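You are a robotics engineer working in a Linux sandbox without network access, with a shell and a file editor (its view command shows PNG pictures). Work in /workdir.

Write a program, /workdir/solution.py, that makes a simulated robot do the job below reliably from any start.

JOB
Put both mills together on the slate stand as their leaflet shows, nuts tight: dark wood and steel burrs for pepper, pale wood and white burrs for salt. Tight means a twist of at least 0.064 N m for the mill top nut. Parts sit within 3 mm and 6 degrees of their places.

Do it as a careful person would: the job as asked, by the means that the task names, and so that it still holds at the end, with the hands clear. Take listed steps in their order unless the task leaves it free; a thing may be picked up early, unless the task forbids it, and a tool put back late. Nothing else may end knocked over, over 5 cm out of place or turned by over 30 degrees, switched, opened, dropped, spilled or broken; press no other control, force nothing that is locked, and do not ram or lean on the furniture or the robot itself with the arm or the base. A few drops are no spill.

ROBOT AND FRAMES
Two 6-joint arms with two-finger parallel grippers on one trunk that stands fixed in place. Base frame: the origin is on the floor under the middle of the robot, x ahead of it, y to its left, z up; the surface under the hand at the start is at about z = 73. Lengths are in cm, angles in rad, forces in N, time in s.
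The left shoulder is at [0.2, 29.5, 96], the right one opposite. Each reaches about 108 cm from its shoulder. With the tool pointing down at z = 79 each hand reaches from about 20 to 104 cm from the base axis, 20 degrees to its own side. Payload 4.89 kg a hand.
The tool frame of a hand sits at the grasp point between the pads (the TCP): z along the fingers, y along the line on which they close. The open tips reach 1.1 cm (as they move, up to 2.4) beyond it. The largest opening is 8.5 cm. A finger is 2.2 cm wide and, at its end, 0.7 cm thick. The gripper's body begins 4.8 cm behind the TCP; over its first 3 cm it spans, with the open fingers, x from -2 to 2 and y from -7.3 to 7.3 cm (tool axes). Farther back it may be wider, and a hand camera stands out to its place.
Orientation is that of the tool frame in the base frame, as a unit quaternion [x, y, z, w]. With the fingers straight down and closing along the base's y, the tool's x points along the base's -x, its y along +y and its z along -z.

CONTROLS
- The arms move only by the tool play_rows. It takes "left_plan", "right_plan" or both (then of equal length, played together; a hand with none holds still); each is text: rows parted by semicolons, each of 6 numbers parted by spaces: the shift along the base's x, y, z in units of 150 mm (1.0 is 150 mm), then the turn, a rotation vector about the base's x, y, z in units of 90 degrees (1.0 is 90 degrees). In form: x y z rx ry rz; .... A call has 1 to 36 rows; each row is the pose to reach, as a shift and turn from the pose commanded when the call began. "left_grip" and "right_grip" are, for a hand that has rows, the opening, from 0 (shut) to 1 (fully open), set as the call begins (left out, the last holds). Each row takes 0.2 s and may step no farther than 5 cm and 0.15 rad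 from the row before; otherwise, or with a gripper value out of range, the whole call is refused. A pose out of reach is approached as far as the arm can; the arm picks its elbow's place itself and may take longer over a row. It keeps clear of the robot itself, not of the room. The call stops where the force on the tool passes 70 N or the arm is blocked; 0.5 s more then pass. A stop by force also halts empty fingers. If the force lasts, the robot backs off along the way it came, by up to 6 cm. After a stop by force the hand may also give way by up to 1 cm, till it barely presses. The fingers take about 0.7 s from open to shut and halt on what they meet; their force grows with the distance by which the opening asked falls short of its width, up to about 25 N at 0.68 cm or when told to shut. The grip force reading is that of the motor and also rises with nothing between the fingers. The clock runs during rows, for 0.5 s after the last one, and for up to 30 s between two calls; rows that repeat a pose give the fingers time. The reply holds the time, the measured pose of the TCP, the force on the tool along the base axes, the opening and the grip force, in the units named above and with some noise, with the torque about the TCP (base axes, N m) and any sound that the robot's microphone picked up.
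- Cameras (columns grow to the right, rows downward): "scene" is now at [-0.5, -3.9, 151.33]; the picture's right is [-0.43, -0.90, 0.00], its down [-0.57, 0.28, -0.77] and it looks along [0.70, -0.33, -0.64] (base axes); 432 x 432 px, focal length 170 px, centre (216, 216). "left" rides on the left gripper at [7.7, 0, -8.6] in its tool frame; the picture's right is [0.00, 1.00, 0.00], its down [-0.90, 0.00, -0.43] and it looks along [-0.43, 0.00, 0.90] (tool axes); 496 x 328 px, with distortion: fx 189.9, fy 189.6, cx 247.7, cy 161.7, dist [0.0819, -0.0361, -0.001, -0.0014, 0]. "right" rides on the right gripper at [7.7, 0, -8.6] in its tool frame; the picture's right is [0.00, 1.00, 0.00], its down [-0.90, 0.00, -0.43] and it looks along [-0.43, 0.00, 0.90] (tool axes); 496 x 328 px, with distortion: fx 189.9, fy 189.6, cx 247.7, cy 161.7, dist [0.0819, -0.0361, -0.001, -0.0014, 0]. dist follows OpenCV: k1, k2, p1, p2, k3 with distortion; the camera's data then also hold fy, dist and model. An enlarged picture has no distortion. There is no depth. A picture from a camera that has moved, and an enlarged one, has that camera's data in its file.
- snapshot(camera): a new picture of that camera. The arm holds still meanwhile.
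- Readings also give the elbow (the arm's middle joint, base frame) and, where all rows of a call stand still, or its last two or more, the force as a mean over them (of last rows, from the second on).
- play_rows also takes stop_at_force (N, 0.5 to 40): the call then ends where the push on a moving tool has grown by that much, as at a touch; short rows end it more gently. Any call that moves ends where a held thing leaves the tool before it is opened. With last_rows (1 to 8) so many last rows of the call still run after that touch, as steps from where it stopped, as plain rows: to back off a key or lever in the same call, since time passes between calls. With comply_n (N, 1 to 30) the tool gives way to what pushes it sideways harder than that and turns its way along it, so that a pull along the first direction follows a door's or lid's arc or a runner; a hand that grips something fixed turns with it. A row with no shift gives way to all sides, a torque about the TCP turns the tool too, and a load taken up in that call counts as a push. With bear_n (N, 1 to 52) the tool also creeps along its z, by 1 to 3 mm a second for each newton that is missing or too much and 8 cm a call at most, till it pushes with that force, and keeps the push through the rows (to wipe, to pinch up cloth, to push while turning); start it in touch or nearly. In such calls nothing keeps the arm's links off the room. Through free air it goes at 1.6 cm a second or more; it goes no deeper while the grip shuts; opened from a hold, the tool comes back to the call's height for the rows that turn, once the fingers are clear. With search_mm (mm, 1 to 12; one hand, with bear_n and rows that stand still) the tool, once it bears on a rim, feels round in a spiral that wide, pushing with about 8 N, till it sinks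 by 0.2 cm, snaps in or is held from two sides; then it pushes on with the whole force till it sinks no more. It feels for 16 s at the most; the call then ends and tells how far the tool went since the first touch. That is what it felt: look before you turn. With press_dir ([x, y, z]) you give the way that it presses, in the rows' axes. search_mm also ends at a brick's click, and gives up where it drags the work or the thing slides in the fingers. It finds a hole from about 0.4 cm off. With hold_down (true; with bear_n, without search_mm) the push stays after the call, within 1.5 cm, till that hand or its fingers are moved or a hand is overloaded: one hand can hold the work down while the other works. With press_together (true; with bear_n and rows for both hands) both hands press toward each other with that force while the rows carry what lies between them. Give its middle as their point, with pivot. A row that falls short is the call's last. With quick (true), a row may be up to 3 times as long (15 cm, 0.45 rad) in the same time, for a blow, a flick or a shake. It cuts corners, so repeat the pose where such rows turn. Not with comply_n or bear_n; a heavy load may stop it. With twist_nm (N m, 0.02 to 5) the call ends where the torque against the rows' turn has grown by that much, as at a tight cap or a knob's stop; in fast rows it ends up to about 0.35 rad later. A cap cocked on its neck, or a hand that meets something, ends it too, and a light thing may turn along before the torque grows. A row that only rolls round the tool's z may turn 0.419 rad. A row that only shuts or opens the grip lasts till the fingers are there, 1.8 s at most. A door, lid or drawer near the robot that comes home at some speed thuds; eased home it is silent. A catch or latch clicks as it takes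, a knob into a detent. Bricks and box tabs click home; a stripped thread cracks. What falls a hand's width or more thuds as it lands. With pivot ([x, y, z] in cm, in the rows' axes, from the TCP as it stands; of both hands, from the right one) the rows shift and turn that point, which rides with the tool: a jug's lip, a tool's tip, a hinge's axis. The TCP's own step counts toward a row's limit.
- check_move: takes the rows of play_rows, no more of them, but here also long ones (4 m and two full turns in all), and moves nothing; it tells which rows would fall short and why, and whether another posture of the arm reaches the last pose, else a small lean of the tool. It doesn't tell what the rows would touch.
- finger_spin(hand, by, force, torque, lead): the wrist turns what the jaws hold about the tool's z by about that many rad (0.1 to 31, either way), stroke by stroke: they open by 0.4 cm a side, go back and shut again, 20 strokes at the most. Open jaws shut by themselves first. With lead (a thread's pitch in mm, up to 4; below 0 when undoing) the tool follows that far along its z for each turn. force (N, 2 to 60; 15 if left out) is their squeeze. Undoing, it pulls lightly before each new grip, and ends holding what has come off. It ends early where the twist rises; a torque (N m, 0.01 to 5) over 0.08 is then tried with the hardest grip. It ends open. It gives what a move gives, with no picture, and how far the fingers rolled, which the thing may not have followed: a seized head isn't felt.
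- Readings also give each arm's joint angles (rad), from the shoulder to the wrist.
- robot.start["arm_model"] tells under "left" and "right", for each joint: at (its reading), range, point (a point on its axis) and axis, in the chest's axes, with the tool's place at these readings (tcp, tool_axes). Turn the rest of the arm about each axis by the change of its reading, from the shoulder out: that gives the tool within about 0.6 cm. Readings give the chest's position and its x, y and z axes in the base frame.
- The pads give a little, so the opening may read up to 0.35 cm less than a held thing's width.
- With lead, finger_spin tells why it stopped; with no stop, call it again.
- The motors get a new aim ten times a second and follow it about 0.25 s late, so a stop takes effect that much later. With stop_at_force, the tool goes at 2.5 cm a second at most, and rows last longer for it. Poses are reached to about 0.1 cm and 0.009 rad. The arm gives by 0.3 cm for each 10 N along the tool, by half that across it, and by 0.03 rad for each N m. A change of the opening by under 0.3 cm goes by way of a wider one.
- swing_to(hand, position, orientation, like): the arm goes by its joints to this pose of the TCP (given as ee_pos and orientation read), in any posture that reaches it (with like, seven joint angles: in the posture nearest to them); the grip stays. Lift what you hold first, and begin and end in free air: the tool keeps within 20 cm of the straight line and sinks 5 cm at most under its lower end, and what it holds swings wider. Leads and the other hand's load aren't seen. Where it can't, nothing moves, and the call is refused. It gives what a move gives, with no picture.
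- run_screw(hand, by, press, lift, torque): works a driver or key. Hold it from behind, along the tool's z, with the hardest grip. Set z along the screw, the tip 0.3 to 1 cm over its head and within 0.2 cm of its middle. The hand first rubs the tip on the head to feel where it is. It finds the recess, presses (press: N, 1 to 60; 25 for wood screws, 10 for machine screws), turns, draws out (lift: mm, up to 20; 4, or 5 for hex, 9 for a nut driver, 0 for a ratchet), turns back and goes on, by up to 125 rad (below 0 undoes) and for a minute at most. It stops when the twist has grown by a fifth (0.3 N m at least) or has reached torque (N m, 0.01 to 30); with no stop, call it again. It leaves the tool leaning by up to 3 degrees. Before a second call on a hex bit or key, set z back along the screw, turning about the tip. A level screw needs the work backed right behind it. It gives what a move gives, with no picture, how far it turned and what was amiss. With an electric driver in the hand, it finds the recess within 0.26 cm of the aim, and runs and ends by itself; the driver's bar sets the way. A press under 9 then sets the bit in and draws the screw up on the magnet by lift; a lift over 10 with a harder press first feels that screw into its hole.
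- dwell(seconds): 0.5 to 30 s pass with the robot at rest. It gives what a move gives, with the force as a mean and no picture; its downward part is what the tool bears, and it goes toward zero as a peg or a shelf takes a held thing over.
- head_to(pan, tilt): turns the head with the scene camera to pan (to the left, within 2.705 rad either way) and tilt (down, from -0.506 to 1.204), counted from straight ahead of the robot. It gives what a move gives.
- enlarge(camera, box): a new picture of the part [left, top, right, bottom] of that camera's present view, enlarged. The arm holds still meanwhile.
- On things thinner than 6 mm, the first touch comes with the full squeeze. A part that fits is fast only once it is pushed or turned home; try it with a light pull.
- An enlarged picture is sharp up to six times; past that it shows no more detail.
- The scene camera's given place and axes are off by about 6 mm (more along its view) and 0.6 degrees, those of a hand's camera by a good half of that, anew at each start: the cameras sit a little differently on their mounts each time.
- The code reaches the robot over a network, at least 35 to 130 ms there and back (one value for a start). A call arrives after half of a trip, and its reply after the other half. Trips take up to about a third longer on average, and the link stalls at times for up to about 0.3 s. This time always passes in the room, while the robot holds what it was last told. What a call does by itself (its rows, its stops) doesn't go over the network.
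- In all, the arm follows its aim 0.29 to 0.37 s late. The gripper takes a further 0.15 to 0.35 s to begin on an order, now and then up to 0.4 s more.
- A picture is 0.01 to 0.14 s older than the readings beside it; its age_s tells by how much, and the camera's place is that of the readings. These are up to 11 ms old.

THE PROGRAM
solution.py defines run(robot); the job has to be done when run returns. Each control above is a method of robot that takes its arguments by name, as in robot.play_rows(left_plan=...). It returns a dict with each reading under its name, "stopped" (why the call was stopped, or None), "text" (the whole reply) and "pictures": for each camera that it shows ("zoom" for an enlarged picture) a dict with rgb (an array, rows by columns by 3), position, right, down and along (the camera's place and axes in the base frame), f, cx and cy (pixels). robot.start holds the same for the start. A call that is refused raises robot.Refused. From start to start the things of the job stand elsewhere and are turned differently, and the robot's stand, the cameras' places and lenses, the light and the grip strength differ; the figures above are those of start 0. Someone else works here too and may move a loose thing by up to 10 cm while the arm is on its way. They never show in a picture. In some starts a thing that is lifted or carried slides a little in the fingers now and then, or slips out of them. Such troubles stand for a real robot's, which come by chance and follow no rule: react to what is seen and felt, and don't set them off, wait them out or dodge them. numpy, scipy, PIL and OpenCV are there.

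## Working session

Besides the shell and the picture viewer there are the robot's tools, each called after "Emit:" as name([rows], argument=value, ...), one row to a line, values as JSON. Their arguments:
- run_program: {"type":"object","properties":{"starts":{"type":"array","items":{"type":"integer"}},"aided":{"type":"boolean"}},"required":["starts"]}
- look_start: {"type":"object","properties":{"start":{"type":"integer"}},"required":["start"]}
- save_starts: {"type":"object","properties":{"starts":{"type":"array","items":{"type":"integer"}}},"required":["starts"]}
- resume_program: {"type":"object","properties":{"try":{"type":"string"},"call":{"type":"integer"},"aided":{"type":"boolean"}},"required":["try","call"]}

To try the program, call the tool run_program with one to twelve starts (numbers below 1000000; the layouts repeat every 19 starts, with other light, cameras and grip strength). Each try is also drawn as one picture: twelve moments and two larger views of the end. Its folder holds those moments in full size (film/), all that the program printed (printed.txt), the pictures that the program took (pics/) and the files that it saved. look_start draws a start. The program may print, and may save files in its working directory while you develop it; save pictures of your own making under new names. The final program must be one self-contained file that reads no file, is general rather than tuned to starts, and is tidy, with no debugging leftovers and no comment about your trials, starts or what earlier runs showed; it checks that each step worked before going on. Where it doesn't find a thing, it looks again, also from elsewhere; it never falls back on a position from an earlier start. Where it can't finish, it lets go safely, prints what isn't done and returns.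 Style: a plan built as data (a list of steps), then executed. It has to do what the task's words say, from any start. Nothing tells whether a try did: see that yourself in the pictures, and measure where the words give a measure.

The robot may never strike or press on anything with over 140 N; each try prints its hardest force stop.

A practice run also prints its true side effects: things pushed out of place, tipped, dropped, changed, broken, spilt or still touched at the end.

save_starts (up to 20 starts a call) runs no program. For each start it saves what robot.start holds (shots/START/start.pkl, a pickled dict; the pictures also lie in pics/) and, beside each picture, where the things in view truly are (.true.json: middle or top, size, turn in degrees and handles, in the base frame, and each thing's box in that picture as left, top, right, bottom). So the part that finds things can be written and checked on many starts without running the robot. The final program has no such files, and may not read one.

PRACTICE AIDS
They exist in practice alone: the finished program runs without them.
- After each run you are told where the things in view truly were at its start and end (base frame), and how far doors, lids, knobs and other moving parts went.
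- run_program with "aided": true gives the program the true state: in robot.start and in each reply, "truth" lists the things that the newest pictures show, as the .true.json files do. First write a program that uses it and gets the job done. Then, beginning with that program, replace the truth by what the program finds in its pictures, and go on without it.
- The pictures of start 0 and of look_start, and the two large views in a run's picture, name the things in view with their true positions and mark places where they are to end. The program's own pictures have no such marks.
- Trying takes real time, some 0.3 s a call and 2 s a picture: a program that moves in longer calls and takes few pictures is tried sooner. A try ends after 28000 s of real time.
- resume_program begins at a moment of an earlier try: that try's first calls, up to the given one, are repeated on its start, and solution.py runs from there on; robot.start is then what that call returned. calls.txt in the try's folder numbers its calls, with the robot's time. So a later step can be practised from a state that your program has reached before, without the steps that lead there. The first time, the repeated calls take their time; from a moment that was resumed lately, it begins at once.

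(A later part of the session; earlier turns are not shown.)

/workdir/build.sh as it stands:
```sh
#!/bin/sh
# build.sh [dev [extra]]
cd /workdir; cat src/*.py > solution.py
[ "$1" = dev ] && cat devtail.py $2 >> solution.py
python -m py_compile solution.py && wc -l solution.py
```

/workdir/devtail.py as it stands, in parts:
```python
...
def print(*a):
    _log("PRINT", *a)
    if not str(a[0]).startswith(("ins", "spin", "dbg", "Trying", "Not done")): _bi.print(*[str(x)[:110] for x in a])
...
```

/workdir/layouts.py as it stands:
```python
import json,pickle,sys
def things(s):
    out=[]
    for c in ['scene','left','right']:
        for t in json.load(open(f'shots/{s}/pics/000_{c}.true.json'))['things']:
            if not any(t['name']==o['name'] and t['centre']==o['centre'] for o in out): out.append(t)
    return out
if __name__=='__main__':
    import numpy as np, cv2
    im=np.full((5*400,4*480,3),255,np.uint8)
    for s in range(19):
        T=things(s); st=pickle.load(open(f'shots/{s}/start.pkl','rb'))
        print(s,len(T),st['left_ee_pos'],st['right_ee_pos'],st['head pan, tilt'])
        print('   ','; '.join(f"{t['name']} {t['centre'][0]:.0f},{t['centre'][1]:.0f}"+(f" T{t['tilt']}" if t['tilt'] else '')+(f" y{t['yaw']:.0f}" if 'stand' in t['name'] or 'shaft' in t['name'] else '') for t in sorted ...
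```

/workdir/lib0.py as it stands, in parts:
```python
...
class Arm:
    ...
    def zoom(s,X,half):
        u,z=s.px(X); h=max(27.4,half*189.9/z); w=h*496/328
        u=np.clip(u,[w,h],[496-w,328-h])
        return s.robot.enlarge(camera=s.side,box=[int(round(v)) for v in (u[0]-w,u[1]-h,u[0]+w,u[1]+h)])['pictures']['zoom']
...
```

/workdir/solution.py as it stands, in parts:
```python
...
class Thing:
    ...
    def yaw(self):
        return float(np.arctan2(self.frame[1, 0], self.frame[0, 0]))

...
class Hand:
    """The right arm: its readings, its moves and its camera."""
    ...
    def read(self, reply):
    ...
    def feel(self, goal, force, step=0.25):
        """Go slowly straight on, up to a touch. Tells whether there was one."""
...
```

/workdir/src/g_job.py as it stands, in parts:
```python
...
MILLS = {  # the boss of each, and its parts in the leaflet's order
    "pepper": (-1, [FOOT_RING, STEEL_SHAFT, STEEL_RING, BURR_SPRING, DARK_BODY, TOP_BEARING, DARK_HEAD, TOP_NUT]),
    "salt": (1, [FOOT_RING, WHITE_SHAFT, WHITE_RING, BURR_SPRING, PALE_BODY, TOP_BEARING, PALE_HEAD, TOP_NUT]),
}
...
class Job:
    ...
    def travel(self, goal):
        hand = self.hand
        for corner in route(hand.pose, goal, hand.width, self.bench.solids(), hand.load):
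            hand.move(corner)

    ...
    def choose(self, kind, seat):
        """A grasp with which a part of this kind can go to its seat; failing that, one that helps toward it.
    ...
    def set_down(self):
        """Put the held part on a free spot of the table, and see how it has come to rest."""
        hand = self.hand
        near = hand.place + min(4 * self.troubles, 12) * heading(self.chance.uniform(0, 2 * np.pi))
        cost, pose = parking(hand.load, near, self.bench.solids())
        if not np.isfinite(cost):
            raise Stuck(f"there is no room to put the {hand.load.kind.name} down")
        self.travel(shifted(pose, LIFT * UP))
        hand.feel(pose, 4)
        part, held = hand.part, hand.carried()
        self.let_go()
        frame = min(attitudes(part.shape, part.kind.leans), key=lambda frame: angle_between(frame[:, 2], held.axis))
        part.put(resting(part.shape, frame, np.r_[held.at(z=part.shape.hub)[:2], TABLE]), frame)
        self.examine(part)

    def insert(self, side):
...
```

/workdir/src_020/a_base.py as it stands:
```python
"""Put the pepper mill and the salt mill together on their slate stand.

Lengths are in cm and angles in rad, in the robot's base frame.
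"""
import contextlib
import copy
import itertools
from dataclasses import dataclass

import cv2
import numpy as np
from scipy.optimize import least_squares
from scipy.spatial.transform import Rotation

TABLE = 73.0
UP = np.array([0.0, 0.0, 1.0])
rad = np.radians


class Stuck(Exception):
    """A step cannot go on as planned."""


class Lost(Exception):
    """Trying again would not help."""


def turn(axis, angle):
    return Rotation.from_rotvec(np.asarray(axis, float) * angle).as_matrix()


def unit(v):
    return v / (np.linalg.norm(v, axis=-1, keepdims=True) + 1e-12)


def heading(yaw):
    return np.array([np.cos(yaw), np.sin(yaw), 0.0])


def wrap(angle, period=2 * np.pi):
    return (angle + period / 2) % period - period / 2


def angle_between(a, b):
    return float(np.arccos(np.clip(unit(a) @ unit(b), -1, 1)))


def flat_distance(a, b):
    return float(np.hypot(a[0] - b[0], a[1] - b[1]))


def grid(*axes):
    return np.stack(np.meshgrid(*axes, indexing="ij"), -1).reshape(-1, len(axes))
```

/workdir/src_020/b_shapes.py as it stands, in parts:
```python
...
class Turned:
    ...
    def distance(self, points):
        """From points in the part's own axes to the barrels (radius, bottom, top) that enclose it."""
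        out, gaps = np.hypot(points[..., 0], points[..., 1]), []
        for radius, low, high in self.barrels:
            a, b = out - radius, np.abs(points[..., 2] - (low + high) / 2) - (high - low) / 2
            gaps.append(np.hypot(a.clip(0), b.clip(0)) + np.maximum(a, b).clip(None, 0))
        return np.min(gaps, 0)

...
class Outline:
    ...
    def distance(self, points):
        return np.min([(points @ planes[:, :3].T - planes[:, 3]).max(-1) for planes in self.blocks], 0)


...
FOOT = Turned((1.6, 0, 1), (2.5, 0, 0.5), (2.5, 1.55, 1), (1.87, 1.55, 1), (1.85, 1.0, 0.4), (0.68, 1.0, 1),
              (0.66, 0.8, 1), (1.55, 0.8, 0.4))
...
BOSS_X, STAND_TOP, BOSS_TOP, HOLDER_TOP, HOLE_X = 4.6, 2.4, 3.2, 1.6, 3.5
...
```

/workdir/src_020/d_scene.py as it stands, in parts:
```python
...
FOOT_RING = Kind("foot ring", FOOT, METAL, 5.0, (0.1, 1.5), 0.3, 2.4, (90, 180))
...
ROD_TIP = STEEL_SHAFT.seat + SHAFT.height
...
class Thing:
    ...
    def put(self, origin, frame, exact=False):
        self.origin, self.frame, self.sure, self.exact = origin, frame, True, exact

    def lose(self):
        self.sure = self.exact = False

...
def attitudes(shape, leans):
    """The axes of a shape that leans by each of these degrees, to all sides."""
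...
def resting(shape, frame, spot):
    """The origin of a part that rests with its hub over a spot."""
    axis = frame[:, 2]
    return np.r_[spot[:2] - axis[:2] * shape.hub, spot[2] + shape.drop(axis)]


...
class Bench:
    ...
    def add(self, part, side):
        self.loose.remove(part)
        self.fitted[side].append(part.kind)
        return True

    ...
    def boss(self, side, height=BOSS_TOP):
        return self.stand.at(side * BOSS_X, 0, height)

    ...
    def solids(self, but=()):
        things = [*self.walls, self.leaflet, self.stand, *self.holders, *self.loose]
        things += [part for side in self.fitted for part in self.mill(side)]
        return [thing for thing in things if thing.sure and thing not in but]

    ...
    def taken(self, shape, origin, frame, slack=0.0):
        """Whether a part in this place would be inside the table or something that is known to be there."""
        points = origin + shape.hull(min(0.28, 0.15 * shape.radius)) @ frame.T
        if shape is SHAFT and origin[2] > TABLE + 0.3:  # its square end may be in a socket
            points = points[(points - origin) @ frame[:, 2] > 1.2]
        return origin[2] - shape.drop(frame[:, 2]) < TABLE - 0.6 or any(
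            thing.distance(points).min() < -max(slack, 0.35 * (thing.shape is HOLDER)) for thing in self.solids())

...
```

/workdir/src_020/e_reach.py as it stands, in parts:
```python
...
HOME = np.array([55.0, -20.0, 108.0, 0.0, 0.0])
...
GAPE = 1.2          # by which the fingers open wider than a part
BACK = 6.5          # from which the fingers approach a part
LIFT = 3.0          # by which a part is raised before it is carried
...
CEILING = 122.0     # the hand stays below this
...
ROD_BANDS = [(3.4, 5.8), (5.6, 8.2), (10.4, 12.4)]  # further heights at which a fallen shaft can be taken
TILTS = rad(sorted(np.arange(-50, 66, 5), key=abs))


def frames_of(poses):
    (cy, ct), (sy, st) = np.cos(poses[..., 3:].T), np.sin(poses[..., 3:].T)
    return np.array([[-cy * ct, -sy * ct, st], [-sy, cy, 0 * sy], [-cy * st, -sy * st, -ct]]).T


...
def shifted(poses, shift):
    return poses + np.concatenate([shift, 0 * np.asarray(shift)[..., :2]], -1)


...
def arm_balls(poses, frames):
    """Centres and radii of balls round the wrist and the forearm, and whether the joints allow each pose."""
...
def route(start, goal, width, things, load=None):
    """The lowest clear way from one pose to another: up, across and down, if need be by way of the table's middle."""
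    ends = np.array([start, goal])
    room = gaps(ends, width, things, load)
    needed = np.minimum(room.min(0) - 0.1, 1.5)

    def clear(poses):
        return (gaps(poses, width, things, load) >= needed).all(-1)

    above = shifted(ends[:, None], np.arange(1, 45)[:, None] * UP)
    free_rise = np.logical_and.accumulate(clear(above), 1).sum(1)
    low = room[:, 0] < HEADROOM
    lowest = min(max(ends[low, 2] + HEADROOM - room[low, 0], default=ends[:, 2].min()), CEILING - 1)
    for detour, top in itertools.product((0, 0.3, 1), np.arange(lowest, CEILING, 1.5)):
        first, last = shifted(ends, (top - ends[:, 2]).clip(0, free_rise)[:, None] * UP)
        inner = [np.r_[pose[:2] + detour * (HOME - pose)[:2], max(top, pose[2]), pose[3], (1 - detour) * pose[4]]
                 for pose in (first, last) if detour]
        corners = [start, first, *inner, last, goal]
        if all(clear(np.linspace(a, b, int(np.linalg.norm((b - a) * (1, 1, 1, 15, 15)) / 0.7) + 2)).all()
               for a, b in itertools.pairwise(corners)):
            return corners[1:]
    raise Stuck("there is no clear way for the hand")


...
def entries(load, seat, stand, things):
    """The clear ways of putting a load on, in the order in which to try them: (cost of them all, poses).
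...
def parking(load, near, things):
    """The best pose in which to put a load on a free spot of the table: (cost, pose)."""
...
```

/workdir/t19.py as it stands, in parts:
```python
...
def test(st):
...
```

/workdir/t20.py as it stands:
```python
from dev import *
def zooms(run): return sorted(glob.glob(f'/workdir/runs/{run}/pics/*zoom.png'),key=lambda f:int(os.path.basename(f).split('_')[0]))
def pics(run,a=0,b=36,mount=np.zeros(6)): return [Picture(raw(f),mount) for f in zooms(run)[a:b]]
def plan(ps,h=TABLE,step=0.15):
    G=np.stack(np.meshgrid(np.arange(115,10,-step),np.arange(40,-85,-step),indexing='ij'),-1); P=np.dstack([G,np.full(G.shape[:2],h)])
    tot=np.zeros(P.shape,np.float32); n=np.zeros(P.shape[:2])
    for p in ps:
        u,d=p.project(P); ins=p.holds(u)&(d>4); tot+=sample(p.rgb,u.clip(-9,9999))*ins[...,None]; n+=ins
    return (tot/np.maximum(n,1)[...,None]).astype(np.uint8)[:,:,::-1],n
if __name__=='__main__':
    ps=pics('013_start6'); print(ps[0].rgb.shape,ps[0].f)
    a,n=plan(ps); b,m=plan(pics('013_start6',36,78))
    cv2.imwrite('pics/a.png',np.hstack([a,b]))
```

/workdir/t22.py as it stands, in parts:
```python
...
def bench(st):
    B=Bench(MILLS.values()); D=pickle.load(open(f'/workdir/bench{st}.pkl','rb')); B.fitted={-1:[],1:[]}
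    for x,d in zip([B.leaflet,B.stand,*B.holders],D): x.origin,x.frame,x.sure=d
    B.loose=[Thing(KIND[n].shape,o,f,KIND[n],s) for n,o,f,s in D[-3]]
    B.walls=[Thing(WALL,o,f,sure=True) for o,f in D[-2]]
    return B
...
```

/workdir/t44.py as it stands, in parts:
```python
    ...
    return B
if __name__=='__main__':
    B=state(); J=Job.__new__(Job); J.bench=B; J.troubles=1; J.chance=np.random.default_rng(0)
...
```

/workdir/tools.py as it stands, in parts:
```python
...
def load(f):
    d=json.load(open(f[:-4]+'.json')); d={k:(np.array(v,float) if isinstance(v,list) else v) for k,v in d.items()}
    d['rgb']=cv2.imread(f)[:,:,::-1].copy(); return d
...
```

```bash
cd /workdir; cat > t45.py <<'E'
from t22 import *
from t44 import state
for p in ([74.95,-8.18,100,180.6,-10],[69,-11.7,100,180.6,-7],[55,-20,100,180.6,0],[69,-11.7,100,126,-7]):
    p=np.r_[p[:3],rad(p[3:])][None]; print(p, 'joints allow:',arm_balls(p,frames_of(p))[2])
def cases(n,seed):
    rng=np.random.default_rng(seed); out=[]
    while len(out)<n:
        st=rng.choice([0,1,2,3,4,5,6,7,9,11,13,15,16,18]); B=bench(st); k=rng.integers(0,8)
        for side,kinds in MILLS.values():
            for kind in kinds[:k]: B.add(next(p for p in B.loose if p.kind is kind),side)
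        kind=MILLS['pepper'][1][k]; part=next(p for p in B.loose if p.kind is kind); part.lose()
        F=attitudes(kind.shape,[rng.choice(kind.rests)]); F=F[rng.integers(len(F))]
        o=resting(kind.shape,F,np.r_[rng.uniform(35,90),rng.uniform(-62,18),TABLE])
        if B.taken(kind.shape,o,F) or B.leaflet.distance(o+3*UP)<0: continue
        for p in B.loose:
            if p.kind is kind: p.lose()
        part.put(o,F,True); J=Job.__new__(Job); J.bench=B; J.troubles=int(rng.integers(1,6)); J.chance=rng
        seat=B.boss(-1,kind.seat)
        try: g,direct=J.choose(kind,seat)
        except Stuck: continue
        pairs=[(HOME,shifted(g.pose,BACK*g.back),8.5,B.solids(),None)]
        g.part.lose(); T=B.solids(); w=g.part.kind.width; start=shifted(g.pose,LIFT*UP)
        c,pp=parking(g.load,start[:3],T)
        if np.isfinite(c): pairs+=[(start,shifted(pp,LIFT*UP),w,T,g.load),(shifted(pp,LIFT*UP),HOME,w+GAPE,T,None)]
        if direct:
            low=entries(g.load,seat,B.stand,T)[1][0]; rise=(low[:3]+frames_of(low)@g.load.origin-seat)[2]
            mouth=TABLE+(BOSS_TOP,FOOT_RING.seat+FOOT.height,ROD_TIP)[min(k,2)]-seat[2]
            pairs.append((start,shifted(low,UP*(mouth+2-rise)),w,T,g.load))
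        out.append(1); yield st,kind.name,pairs
if __name__=='__main__':
    t=time.time(); n=bad=0
    for st,name,pairs in cases(999,int(sys.argv[1])):
        for i,a in enumerate(pairs):
            n+=1; t1=time.time()
            try: r=route(*a)
            except Stuck: r=None
            if r is None or time.time()-t1>1: bad+=r is None; print('FAIL' if r is None else 'slow',round(time.time()-t1,1),st,name,i,a[0][:3],np.degrees(a[0][3:]),a[1][:3],np.degrees(a[1][3:]),flush=True)
        if time.time()-t>float(sys.argv[2]): break
    print(bad,'of',n)
E
export OMP_NUM_THREADS=1; (timeout 570 python t45.py 1 420 > /tmp/r1.txt 2>&1 &  timeout 570 python t45.py 2 420 > /tmp/r2.txt 2>&1; wait); cat /tmp/r1.txt; tail -n +5 /tmp/r2.txt
```

```text
[[ 74.95   -8.18  100.      3.152  -0.175]] joints allow: [ True]
[[ 69.    -11.7   100.      3.152  -0.122]] joints allow: [False]
[[ 55.    -20.    100.      3.152   0.   ]] joints allow: [False]
[[ 69.    -11.7   100.      2.199  -0.122]] joints allow: [ True]
FAIL 0.8 2 top bearing 1 [85.744  6.369 78.736] [180.  15.] [72.437  5.376 78.289] [-55.  60.]
1 of 408
FAIL 0.7 3 top nut 1 [80.221  9.863 78.698] [180.   5.] [74.903  6.711 78.33 ] [-55.  60.]
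1 of 403
```

```bash
cd /workdir; python - <<'E'
def sub(f, old, new, n=1):
    s=open(f).read(); assert s.count(old)==n,(f,old,s.count(old)); open(f,'w').write(s.replace(old,new))
g='src/g_job.py'; e='src/e_reach.py'
sub(e,'''TILTS = rad(sorted(np.arange(-50, 66, 5), key=abs))
''','''TILTS = rad(sorted(np.arange(-50, 66, 5), key=abs))
# The shares by which a way may stray toward HOME: in place and tilt, and in yaw.
DETOURS = [(0, 0), (0.3, 0), (1, 0), (0.3, 0.3), (1, 1)]
''')
sub(e,'''    for detour, top in itertools.product((0, 0.3, 1), np.arange(lowest, CEILING, 1.5)):
''','''    for (detour, unwind), top in itertools.product(DETOURS, np.arange(lowest, CEILING, 1.5)):
''')
sub(e,'''max(top, pose[2]), pose[3], (1 - detour) * pose[4]]
''','''max(top, pose[2]), pose[3:] * (1 - unwind, 1 - detour)]
''')
sub(e,'''    raise Stuck("there is no clear way for the hand")''','''    raise NoWay("there is no clear way for the hand")''')
sub('src/a_base.py','''class Lost(Exception):''','''class NoWay(Stuck):
    """The hand cannot get to a pose, and has not moved."""


class Lost(Exception):''')
sub(g,'''        """Put the held part on a free spot of the table, and see how it has come to rest."""
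''','''        """Put the held part on a free spot, or failing that straight down, and see how it has come to rest."""
''')
sub(g,'''        if not np.isfinite(cost):
            raise Stuck(f"there is no room to put the {hand.load.kind.name} down")
        self.travel(shifted(pose, LIFT * UP))
        hand.feel(pose, 4)
''','''        try:
            if not np.isfinite(cost):
                raise NoWay(f"there is no room to put the {hand.load.kind.name} down")
            self.travel(shifted(pose, LIFT * UP))
        except NoWay:
            if self.troubles < 4:  # other spots are tried first
                raise
            pose = shifted(hand.pose, (TABLE - hand.place[2]) * UP)
        hand.feel(pose, 4)
''')
E
./build.sh; awk 'length>120' solution.py
export OMP_NUM_THREADS=1; (timeout 570 python t45.py 1 500 > /tmp/r1.txt 2>&1 &  timeout 570 python t45.py 2 500 > /tmp/r2.txt 2>&1; wait); tail -n +5 /tmp/r1.txt /tmp/r2.txt; python t44.py | tail -6
```

```text
1796 solution.py
==> /tmp/r1.txt <==
slow 1.2 2 top bearing 1 [85.744  6.369 78.736] [180.  15.] [72.437  5.376 78.289] [-55.  60.]
0 of 462

==> /tmp/r2.txt <==
0 of 484
28 {}
[[ 74.953  -8.177  89.478   3.151  -0.175]
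 [ 68.967 -11.724  89.478   2.206  -0.122]
 [ 57.575  -3.421  89.478  -0.305   0.794]
 [ 58.679   3.684  89.478  -0.436   1.134]
 [ 58.679   3.684  84.178  -0.436   1.134]]
```

```bash
cd /workdir; for s in 112 113 114 115 116 117 118 119 121 127 129; do echo -n "$s: "; grep -B1 finger_spin runs/020_start$s/calls.txt | awk '/finger_spin/{printf "%s:%.0fs ", $1, $2-t} {t=$2}'; echo; done; echo 018; for s in 100 102 104; do echo -n "$s: "; grep -B1 finger_spin runs/018_start$s/calls.txt | awk '/finger_spin/{printf "%s:%.0fs ", $1, $2-t} {t=$2}'; echo; done; grep finger_spin runs/018_start100/log.txt | cut -c1-330; awk '{printf "%s:%s:%s ", $1,$2,substr($4,1,1)}' runs/020_start118/calls.txt | cut -c1-9000 | fold -w 200 | sed -n '4,42p'
```

```text
112: 471:67s 473:64s 479:37s 508:68s 511:65s 513:37s 
113: 453:67s 455:64s 458:36s 506:66s 507:64s 512:35s 
114: 490:65s 491:63s 493:36s 537:65s 543:62s 547:35s 
115: 407:67s 414:65s 421:36s 441:68s 443:64s 447:36s 
116: 429:67s 430:64s 434:36s 464:66s 467:64s 473:36s 
117: 424:64s 430:62s 433:34s 481:64s 486:62s 489:34s 
118: 692:65s 696:63s 698:37s 720:65s 722:63s 727:35s 
119: 422:66s 425:64s 426:37s 448:67s 450:64s 455:35s 
121: 535:66s 541:63s 547:36s 570:65s 574:64s 576:34s 
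127: 454:66s 456:64s 462:36s 507:65s 509:63s 512:35s 
129: 459:65s 465:63s 468:35s 494:67s 497:64s 500:35s 
018
100: 480:65s 483:63s 490:36s 511:64s 518:64s 524:35s 
102: 498:64s 503:63s 505:34s 531:66s 533:63s 537:35s 
104: 419:67s 427:65s 429:36s 456:67s 459:64s 461:36s 
[480 t1041]     finger_spin {'hand': 'right', 'by': 25, 'force': 25, 'torque': 0.1, 'lead': 1.0} [57.06, -16.66, 91.4] w 3.04 gf 0.1 f [0.6, 0.0, -1.2] m [0.02, -0.01, 0.0]  {'fingers rolled': 18.151, 'strokes': 7}
[483 t1107]     finger_spin {'hand': 'right', 'by': 25, 'force': 25, 'torque': 0.1, 'lead': 1.0} [56.94, -16.57, 90.85] w 3.04 gf 0.1 f [-0.2, 1.0, 0.2] m [0.02, 0.01, 0.04]  {'fingers rolled': 15.708, 'strokes': 6}
[490 t1150]     finger_spin {'hand': 'right', 'by': 25, 'force': 25, 'torque': 0.1, 'lead': 1.0} [57.0, -16.53, 90.95] w 2.98 gf 0.1 f [-0.2, 0.9, 0.2] m [0.01, 0.0, -0.02] the twist at the wrist rose to the torque asked for {'fingers rolled': 4.084, 'strokes': 4}
[511 t1255]     finger_spin {'hand': 'right', 'by': 25, 'force': 25, 'torque': 0.1, 'lead': 1.0} [56.79, -25.6, 91.34] w 2.93 gf 0.0 f [0.5, 0.3, -0.3] m [0.01, 0.01, -0.02]  {'fingers rolled': 18.326, 'strokes': 7}
[518 t1327]     finger_spin {'hand': 'right', 'by': 25, 'force': 25, 'torque': 0.1, 'lead': 1.0} [56.93, -25.6, 90.9] w 2.93 gf 0.0 f [0.0, 0.6, -0.1] m [-0.02, -0.02, 0.01]  {'fingers rolled': 15.708, 'strokes': 6}
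[524 t1369]     finger_spin {'hand': 'right', 'by': 25, 'force': 25, 'torque': 0.1, 'lead': 1.0} [56.69, -25.67, 91.06] w 2.93 gf 0.0 f [0.7, -0.4, -0.5] m [0.04, 0.03, 0.0] the twist at the wrist rose to the torque asked for {'fingers rolled': 3.543, 'strokes': 4}
p 63:86.9:p 64:87.0:e 65:90.3:p 66:91.7:p 67:93.2:p 68:94.5:p 69:95.8:p 70:97.5:p 71:98.8:p 72:100.2:p 73:102.1:p 74:105.0:p 75:106.7:p 76:110.8:p 77:110.9:e 78:111.0:e 79:111.1:e 80:111.2:e 81:111.3:
e 82:111.4:e 83:114.4:p 84:114.5:e 85:114.6:e 86:114.7:e 87:114.8:e 88:114.9:e 89:115.0:e 90:117.9:p 91:118.0:e 92:118.1:e 93:118.2:e 94:118.3:e 95:118.4:e 96:118.5:e 97:122.0:p 98:123.8:p 99:123.9:e 
100:124.0:e 101:124.1:e 102:124.2:e 103:124.3:e 104:124.4:e 105:127.3:p 106:129.0:p 107:129.1:e 108:129.2:e 109:129.3:e 110:129.4:e 111:129.5:e 112:129.6:e 113:132.5:p 114:134.2:p 115:134.3:e 116:134.
5:e 117:134.6:e 118:134.7:e 119:134.8:e 120:134.9:e 121:170.4:p 122:172.1:p 123:172.3:e 124:174.5:p 125:179.9:p 126:182.0:p 127:182.2:e 128:191.6:p 129:193.3:p 130:194.6:p 131:194.7:e 132:198.0:p 133:
199.4:p 134:200.7:p 135:202.0:p 136:203.7:p 137:205.9:p 138:208.2:p 139:210.5:p 140:213.6:p 141:215.5:p 142:215.6:e 143:217.4:p 144:219.9:p 145:221.4:p 146:223.3:p 147:225.2:p 148:228.1:p 149:228.2:e 
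150:233.8:p 151:235.6:p 152:236.5:p 153:236.7:e 154:240.0:p 155:241.4:p 156:242.7:p 157:244.0:p 158:245.3:p 159:246.6:p 160:248.0:p 161:249.7:p 162:251.7:p 163:254.0:p 164:256.2:p 165:260.2:p 166:262.
1:p 167:262.2:e 168:264.0:p 169:265.3:p 170:267.6:p 171:269.6:p 172:271.5:p 173:273.4:p 174:276.7:p 175:278.4:p 176:278.5:e 177:282.8:p 178:284.3:p 179:284.4:e 180:287.8:p 181:289.1:p 182:290.4:p 183:
291.8:p 184:293.1:p 185:294.4:p 186:295.7:p 187:297.3:p 188:298.8:p 189:301.1:p 190:303.4:p 191:306.5:p 192:308.5:p 193:308.6:e 194:310.3:p 195:311.6:p 196:312.9:p 197:314.2:p 198:315.6:p 199:317.0:p 
200:318.3:p 201:319.6:p 202:323.0:p 203:324.3:p 204:326.2:p 205:328.3:p 206:331.2:p 207:331.3:e 208:335.8:p 209:337.5:p 210:338.4:p 211:338.5:e 212:341.9:p 213:343.2:p 214:344.5:p 215:345.9:p 216:347.
2:p 217:348.9:p 218:350.2:p 219:352.5:p 220:354.8:p 221:358.0:p 222:359.9:p 223:360.0:e 224:361.7:p 225:363.1:p 226:364.4:p 227:365.9:p 228:367.1:p 229:367.1:e 230:368.9:p 231:370.2:p 232:371.6:p 233:
373.1:p 234:374.2:p 235:374.4:e 236:376.1:p 237:377.4:p 238:378.8:p 239:380.1:p 240:381.7:p 241:382.8:p 242:382.9:e 243:384.7:p 244:386.0:p 245:387.3:p 246:388.6:p 247:390.0:p 248:391.4:p 249:392.6:p 
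250:392.6:e 251:394.4:p 252:395.7:p 253:397.0:p 254:398.4:p 255:399.7:p 256:401.3:p 257:402.4:p 258:402.5:e 259:404.2:p 260:405.6:p 261:406.9:p 262:408.2:p 263:409.8:p 264:410.9:p 265:411.0:e 266:412.
8:p 267:414.1:p 268:415.4:p 269:416.8:p 270:418.4:p 271:419.6:p 272:421.3:p 273:423.4:p 274:428.1:p 275:430.8:p 276:434.4:p 277:435.7:p 278:437.6:p 279:439.6:p 280:444.8:p 281:446.5:p 282:446.6:e 283:
451.5:p 284:451.6:e 285:460.6:p 286:462.4:p 287:463.3:p 288:466.6:p 289:467.9:p 290:469.5:p 291:470.8:p 292:472.9:p 293:475.4:p 294:477.6:p 295:479.7:p 296:483.2:p 297:484.9:p 298:486.8:p 299:488.8:p 
300:491.1:p 301:491.2:e 302:496.2:p 303:496.3:e 304:504.3:p 305:506.0:p 306:506.9:p 307:510.2:p 308:511.6:p 309:513.1:p 310:514.6:p 311:516.9:p 312:520.1:p 313:525.6:p 314:527.5:p 315:527.6:e 316:529.
4:p 317:532.2:p 318:533.7:p 319:535.9:p 320:537.3:p 321:538.6:p 322:540.0:p 323:541.3:p 324:542.6:p 325:545.4:p 326:546.9:p 327:549.4:p 328:550.7:p 329:552.0:p 330:553.4:p 331:556.1:p 332:557.6:p 333:
559.8:p 334:562.7:p 335:564.6:p 336:566.3:p 337:567.6:p 338:570.4:p 339:571.9:p 340:574.0:p 341:577.4:p 342:579.3:p 343:581.0:p 344:582.3:p 345:583.6:p 346:585.0:p 347:587.8:p 348:589.3:p 349:591.5:p 
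350:595.4:p 351:597.3:p 352:599.0:p 353:600.4:p 354:601.7:p 355:604.9:p 356:606.8:p 357:608.7:p 358:610.6:p 359:614.2:p 360:615.9:p 361:616.0:e 362:622.0:p 363:623.7:p 364:625.0:p 365:625.1:e 366:628.
5:p 367:629.8:p 368:631.1:p 369:632.5:p 370:633.8:p 371:635.2:p 372:637.0:p 373:639.4:p 374:641.7:p 375:644.8:p 376:648.5:p 377:648.6:e 378:650.3:p 379:651.6:p 380:653.0:p 381:654.3:p 382:661.8:p 383:
663.1:p 384:665.0:p 385:668.4:p 386:668.5:e 387:670.2:p 388:675.6:p 389:677.3:p 390:677.4:e 391:681.9:p 392:686.6:p 393:688.7:p 394:689.6:p 395:689.7:e 396:693.3:p 397:694.6:p 398:696.1:p 399:698.1:p 
400:700.2:p 401:703.1:p 402:707.7:p 403:707.8:e 404:709.6:p 405:717.1:p 406:718.6:p 407:720.5:p 408:724.2:p 409:725.9:p 410:726.1:e 411:731.0:p 412:731.1:e 413:740.4:p 414:744.3:p 415:746.6:p 416:748.
2:p 417:748.3:e 418:751.6:p 419:753.0:p 420:754.7:p 421:756.0:p 422:758.1:p 423:761.2:p 424:764.1:p 425:765.9:p 426:767.6:p 427:768.9:p 428:770.2:p 429:778.0:p 430:779.7:p 431:781.0:p 432:782.9:p 433:
784.9:p 434:788.0:p 435:788.2:e 436:795.1:p 437:796.8:p 438:797.7:p 439:797.9:e 440:801.2:p 441:802.7:p 442:804.3:p 443:806.4:p 444:808.9:p 445:814.0:p 446:815.7:p 447:817.4:p 448:825.1:p 449:826.8:p 
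450:828.2:p 451:830.1:p 452:832.1:p 453:835.7:p 454:835.8:e 455:841.6:p 456:843.3:p 457:845.1:p 458:845.1:e 459:848.5:p 460:850.3:p 461:851.8:p 462:853.9:p 463:857.1:p 464:860.8:p 465:862.5:p 466:862.
6:e 467:864.4:p 468:865.8:p 469:867.1:p 470:868.4:p 471:876.2:p 472:882.9:p 473:884.9:p 474:886.8:p 475:889.6:p 476:891.4:p 477:891.4:e 478:896.5:p 479:897.4:p 480:897.5:e 481:900.9:p 482:902.2:p 483:
903.5:p 484:904.8:p 485:906.6:p 486:907.9:p 487:910.3:p 488:913.2:p 489:918.6:p 490:920.3:p 491:920.4:e 492:922.1:p 493:929.9:p 494:935.4:p 495:940.9:p 496:941.0:e 497:942.8:p 498:950.5:p 499:956.1:p 
500:961.4:p 501:961.5:e 502:963.4:p 503:964.7:p 504:972.4:p 505:978.1:p 506:983.6:p 507:983.7:e 508:985.5:p 509:986.8:p 510:988.2:p 511:989.5:p 512:990.8:p 513:992.1:p 514:993.5:p 515:1001.2:p 516:100
6.8:p 517:1012.3:p 518:1012.4:e 519:1014.2:p 520:1015.6:p 521:1016.9:p 522:1024.6:p 523:1030.1:p 524:1035.6:p 525:1035.7:e 526:1037.5:p 527:1038.8:p 528:1040.1:p 529:1041.5:p 530:1049.2:p 531:1055.0:p
 532:1060.6:p 533:1060.7:e 534:1062.5:p 535:1063.8:p 536:1071.5:p 537:1077.4:p 538:1082.9:p 539:1084.7:p 540:1089.7:p 541:1092.4:p 542:1095.7:p 543:1097.0:p 544:1098.9:p 545:1101.3:p 546:1101.5:e 547:
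1103.4:p 548:1108.7:p 549:1110.7:p 550:1110.7:e 551:1117.1:p 552:1118.1:p 553:1121.4:p 554:1123.1:p 555:1125.1:p 556:1127.4:p 557:1130.3:p 558:1135.0:p 559:1136.8:p 560:1136.9:e 561:1138.6:p 562:1140.
0:p 563:1147.7:p 564:1154.2:p 565:1155.6:p 566:1157.5:p 567:1161.9:p 568:1162.0:e 569:1166.0:p 570:1170.7:p 571:1173.0:p 572:1174.3:p 573:1174.5:e 574:1177.8:p 575:1179.5:p 576:1181.1:p 577:1183.2:p 5
78:1186.4:p 579:1189.5:p 580:1191.2:p 581:1191.4:e 582:1193.2:p 583:1194.5:p 584:1195.8:p 585:1197.2:p 586:1203.5:p 587:1204.8:p 588:1206.8:p 589:1210.0:p 590:1211.7:p 591:1211.8:e 592:1216.7:p 593:12
16.8:e 594:1224.4:p 595:1224.5:e 596:1228.2:p 597:1228.3:e 598:1234.1:p 599:1239.8:p 600:1245.5:p 601:1249.8:p 602:1251.8:p 603:1252.7:p 604:1256.0:p 605:1257.4:p 606:1258.7:p 607:1260.0:p 608:1261.3:
p 609:1262.8:p 610:1264.2:p 611:1265.7:p 612:1267.7:p 613:1269.8:p 614:1272.4:p 615:1277.6:p 616:1277.7:e 617:1279.4:p 618:1280.7:p 619:1282.1:p 620:1283.4:p 621:1290.2:p 622:1291.7:p 623:1293.6:p 624
:1298.6:p 625:1300.3:p 626:1300.4:e 627:1306.5:p 628:1308.4:p 629:1309.9:p 630:1310.0:e 631:1313.4:p 632:1314.8:p 633:1316.1:p 634:1317.4:p 635:1318.7:p 636:1320.4:p 637:1321.8:p 638:1323.9:p 639:1327
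.1:p 640:1330.2:p 641:1330.3:e 642:1332.1:p 643:1338.1:p 644:1339.4:p 645:1341.4:p 646:1344.6:p 647:1346.3:p 648:1346.4:e 649:1351.1:p 650:1352.8:p 651:1352.9:e 652:1355.5:p 653:1357.2:p 654:1357.3:e 
655:1360.5:p 656:1362.4:p 657:1363.3:p 658:1366.7:p 659:1368.0:p 660:1369.3:p 661:1370.7:p 662:1372.0:p 663:1373.5:p 664:1375.5:p 665:1377.7:p 666:1380.3:p 667:1385.6:p 668:1385.7:e 669:1387.5:p 670:1
388.8:p 671:1390.2:p 672:1396.1:p 673:1398.5:p 674:1400.4:p 675:1403.6:p 676:1403.7:e 677:1409.2:p 678:1410.9:p 679:1412.2:p 680:1412.3:e 681:1415.7:p 682:1417.0:p 683:1418.4:p 684:1419.9:p 685:1422.1
:p 686:1424.2:p 687:1426.8:p 688:1430.6:p 689:1430.7:e 690:1432.5:p 691:1435.6:p 692:1500.9:f 693:1502.2:p 694:1503.6:p 695:1504.9:p 696:1567.9:f 697:1569.2:p 698:1605.8:f 699:1607.2:p 700:1609.1:p 70
```

```bash
cd /workdir; cat > bycall.py <<'E'
import sys,glob,os,cv2,numpy as np
run='/workdir/runs/'+sys.argv[1]
fs=sorted(glob.glob(run+'/pics/*zoom.png'),key=lambda f:int(os.path.basename(f).split('_')[0]))
calls=[int(l.split()[0]) for l in open(run+'/calls.txt') if 'enlarge' in l]; assert len(calls)==len(fs)
F=dict(zip(calls,fs)); want=[]
for a in sys.argv[2:]:
    lo,_,hi=a.partition('-'); want+=[c for c in calls if int(lo)<=c<=int(hi or lo)]
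ims=[]
for c in want:
    im=cv2.resize(cv2.imread(F[c]),(496,328)); cv2.putText(im,str(c),(5,22),0,0.7,(0,0,255),2); ims.append(im)
ims+=[0*ims[0]]*(-len(ims)%3)
cv2.imwrite('/tmp/a.png',np.vstack([np.hstack(ims[i:i+3]) for i in range(0,len(ims),3)])); print([F[c][-12:] for c in want])
E
python bycall.py 020_start118 211 223 229 282 480 491 496 546 560
```

```text
['239_zoom.png', '252_zoom.png', '258_zoom.png', '315_zoom.png', '526_zoom.png', '537_zoom.png', '543_zoom.png', '596_zoom.png', '610_zoom.png']
```

View /tmp/a.png

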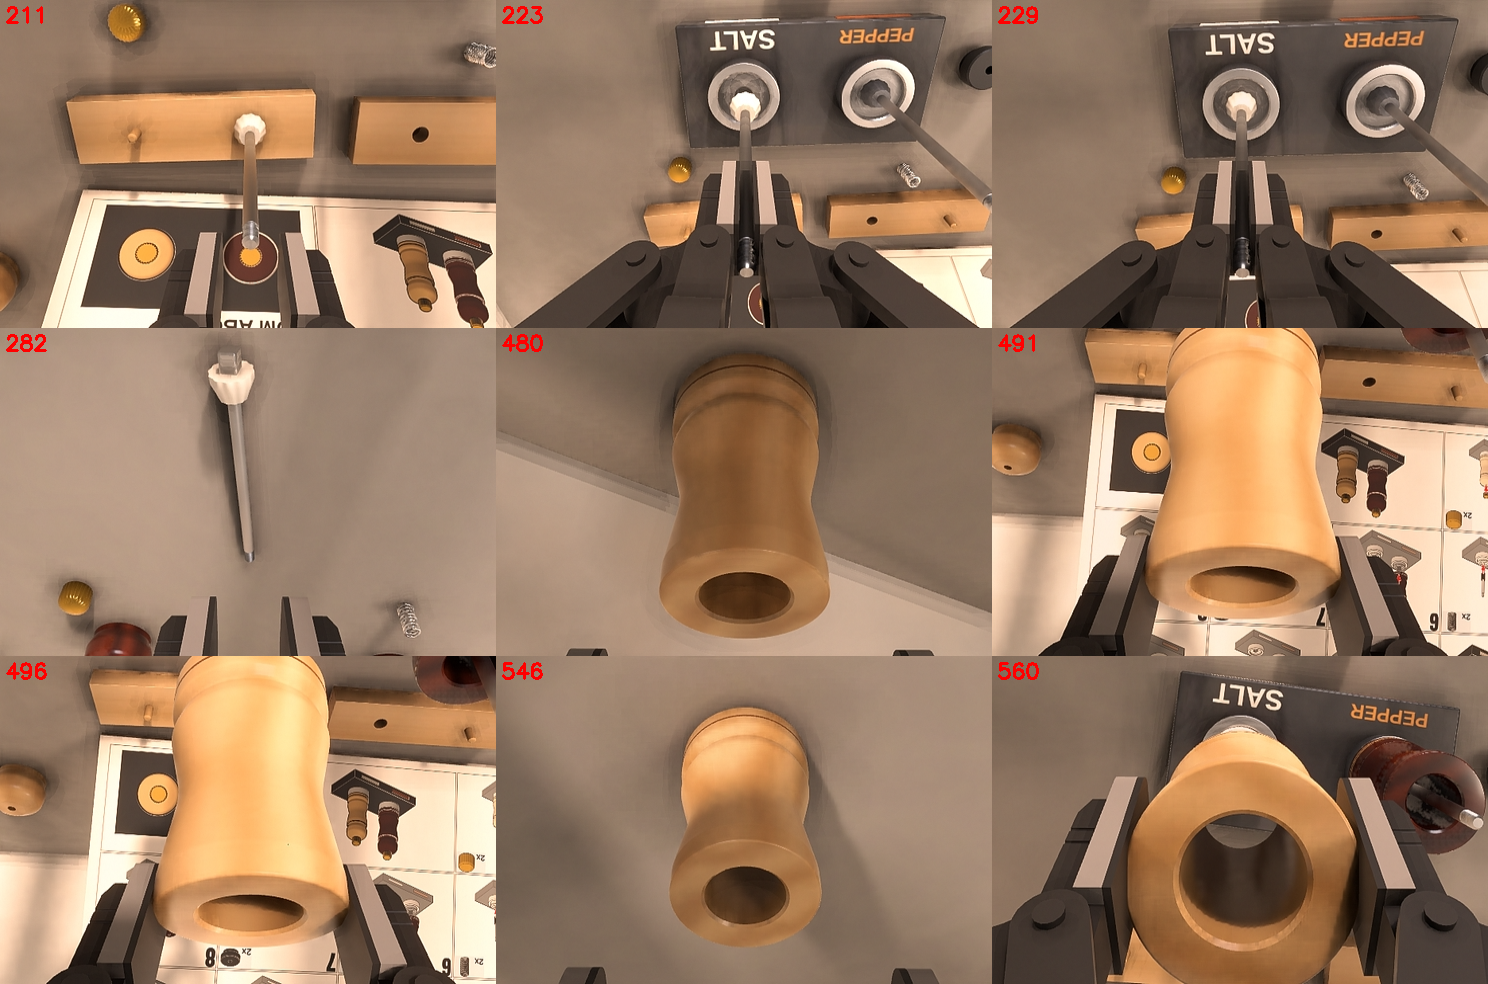

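```bash
cd /workdir; cat > t46.py <<'E'
# mock: no way while carrying the first foot ring, until it has been put straight down
import t19, dev
from t19 import *
real=dev.route; n=[0]
def blocked(start,goal,width,things,load=None):
    if load and n[0]<5: n[0]+=1; raise NoWay("there is no clear way for the hand")
    return real(start,goal,width,things,load)
dev.route=blocked
feel=Hand.feel
def soft(s,goal,force,step=0.25):
    if goal[2]<TABLE+0.5: print('straight down'); goal=goal.copy(); goal[2]=TABLE+2.2
    return feel(s,goal,force,step)
Hand.feel=soft
test(1)
E
export OMP_NUM_THREADS=1; (timeout 500 python t46.py > /tmp/r1.txt 2>&1 & timeout 500 python t19.py 0 13 > /tmp/r2.txt 2>&1; wait); cat /tmp/r1.txt /tmp/r2.txt | cut -c1-400; ./build.sh; cp solution.py sol_021.py; rm -rf src_021; cp -r src src_021
```

```text
Trying again: there is no clear way for the hand.
Trying again: there is no clear way for the hand.
Trying again: there is no clear way for the hand.
Trying again: there is no clear way for the hand.
straight down
1 41 simt 614 259 EXAMINE; EXAMINE; spring c3.3 y0 t25; dark body c2.0 y0 t-25; pale body c2.0 y20 t25; pale head c1.7 y-50 t-15
0 39 simt 634 263 foot ring c1.4 y5 t5; spring c2.2 y-65 t-30; spring c2.3 y96 t15; dark body c2.0 y0 t-25; pale body c2.0 y-35 t-25; top bearing c1.8 y-60 t-15; top nut c2.2 y65 t20; EXAMINE
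13 46 simt 647 268 EXAMINE; steel burr r c2.5 y0 t30; dark body c2.0 y0 t-25; pale body c2.0 y0 t-25; pale head c2.1 y-55 t-25; top nut c2.0 y-60 t-15; EXAMINE
1796 solution.py
```

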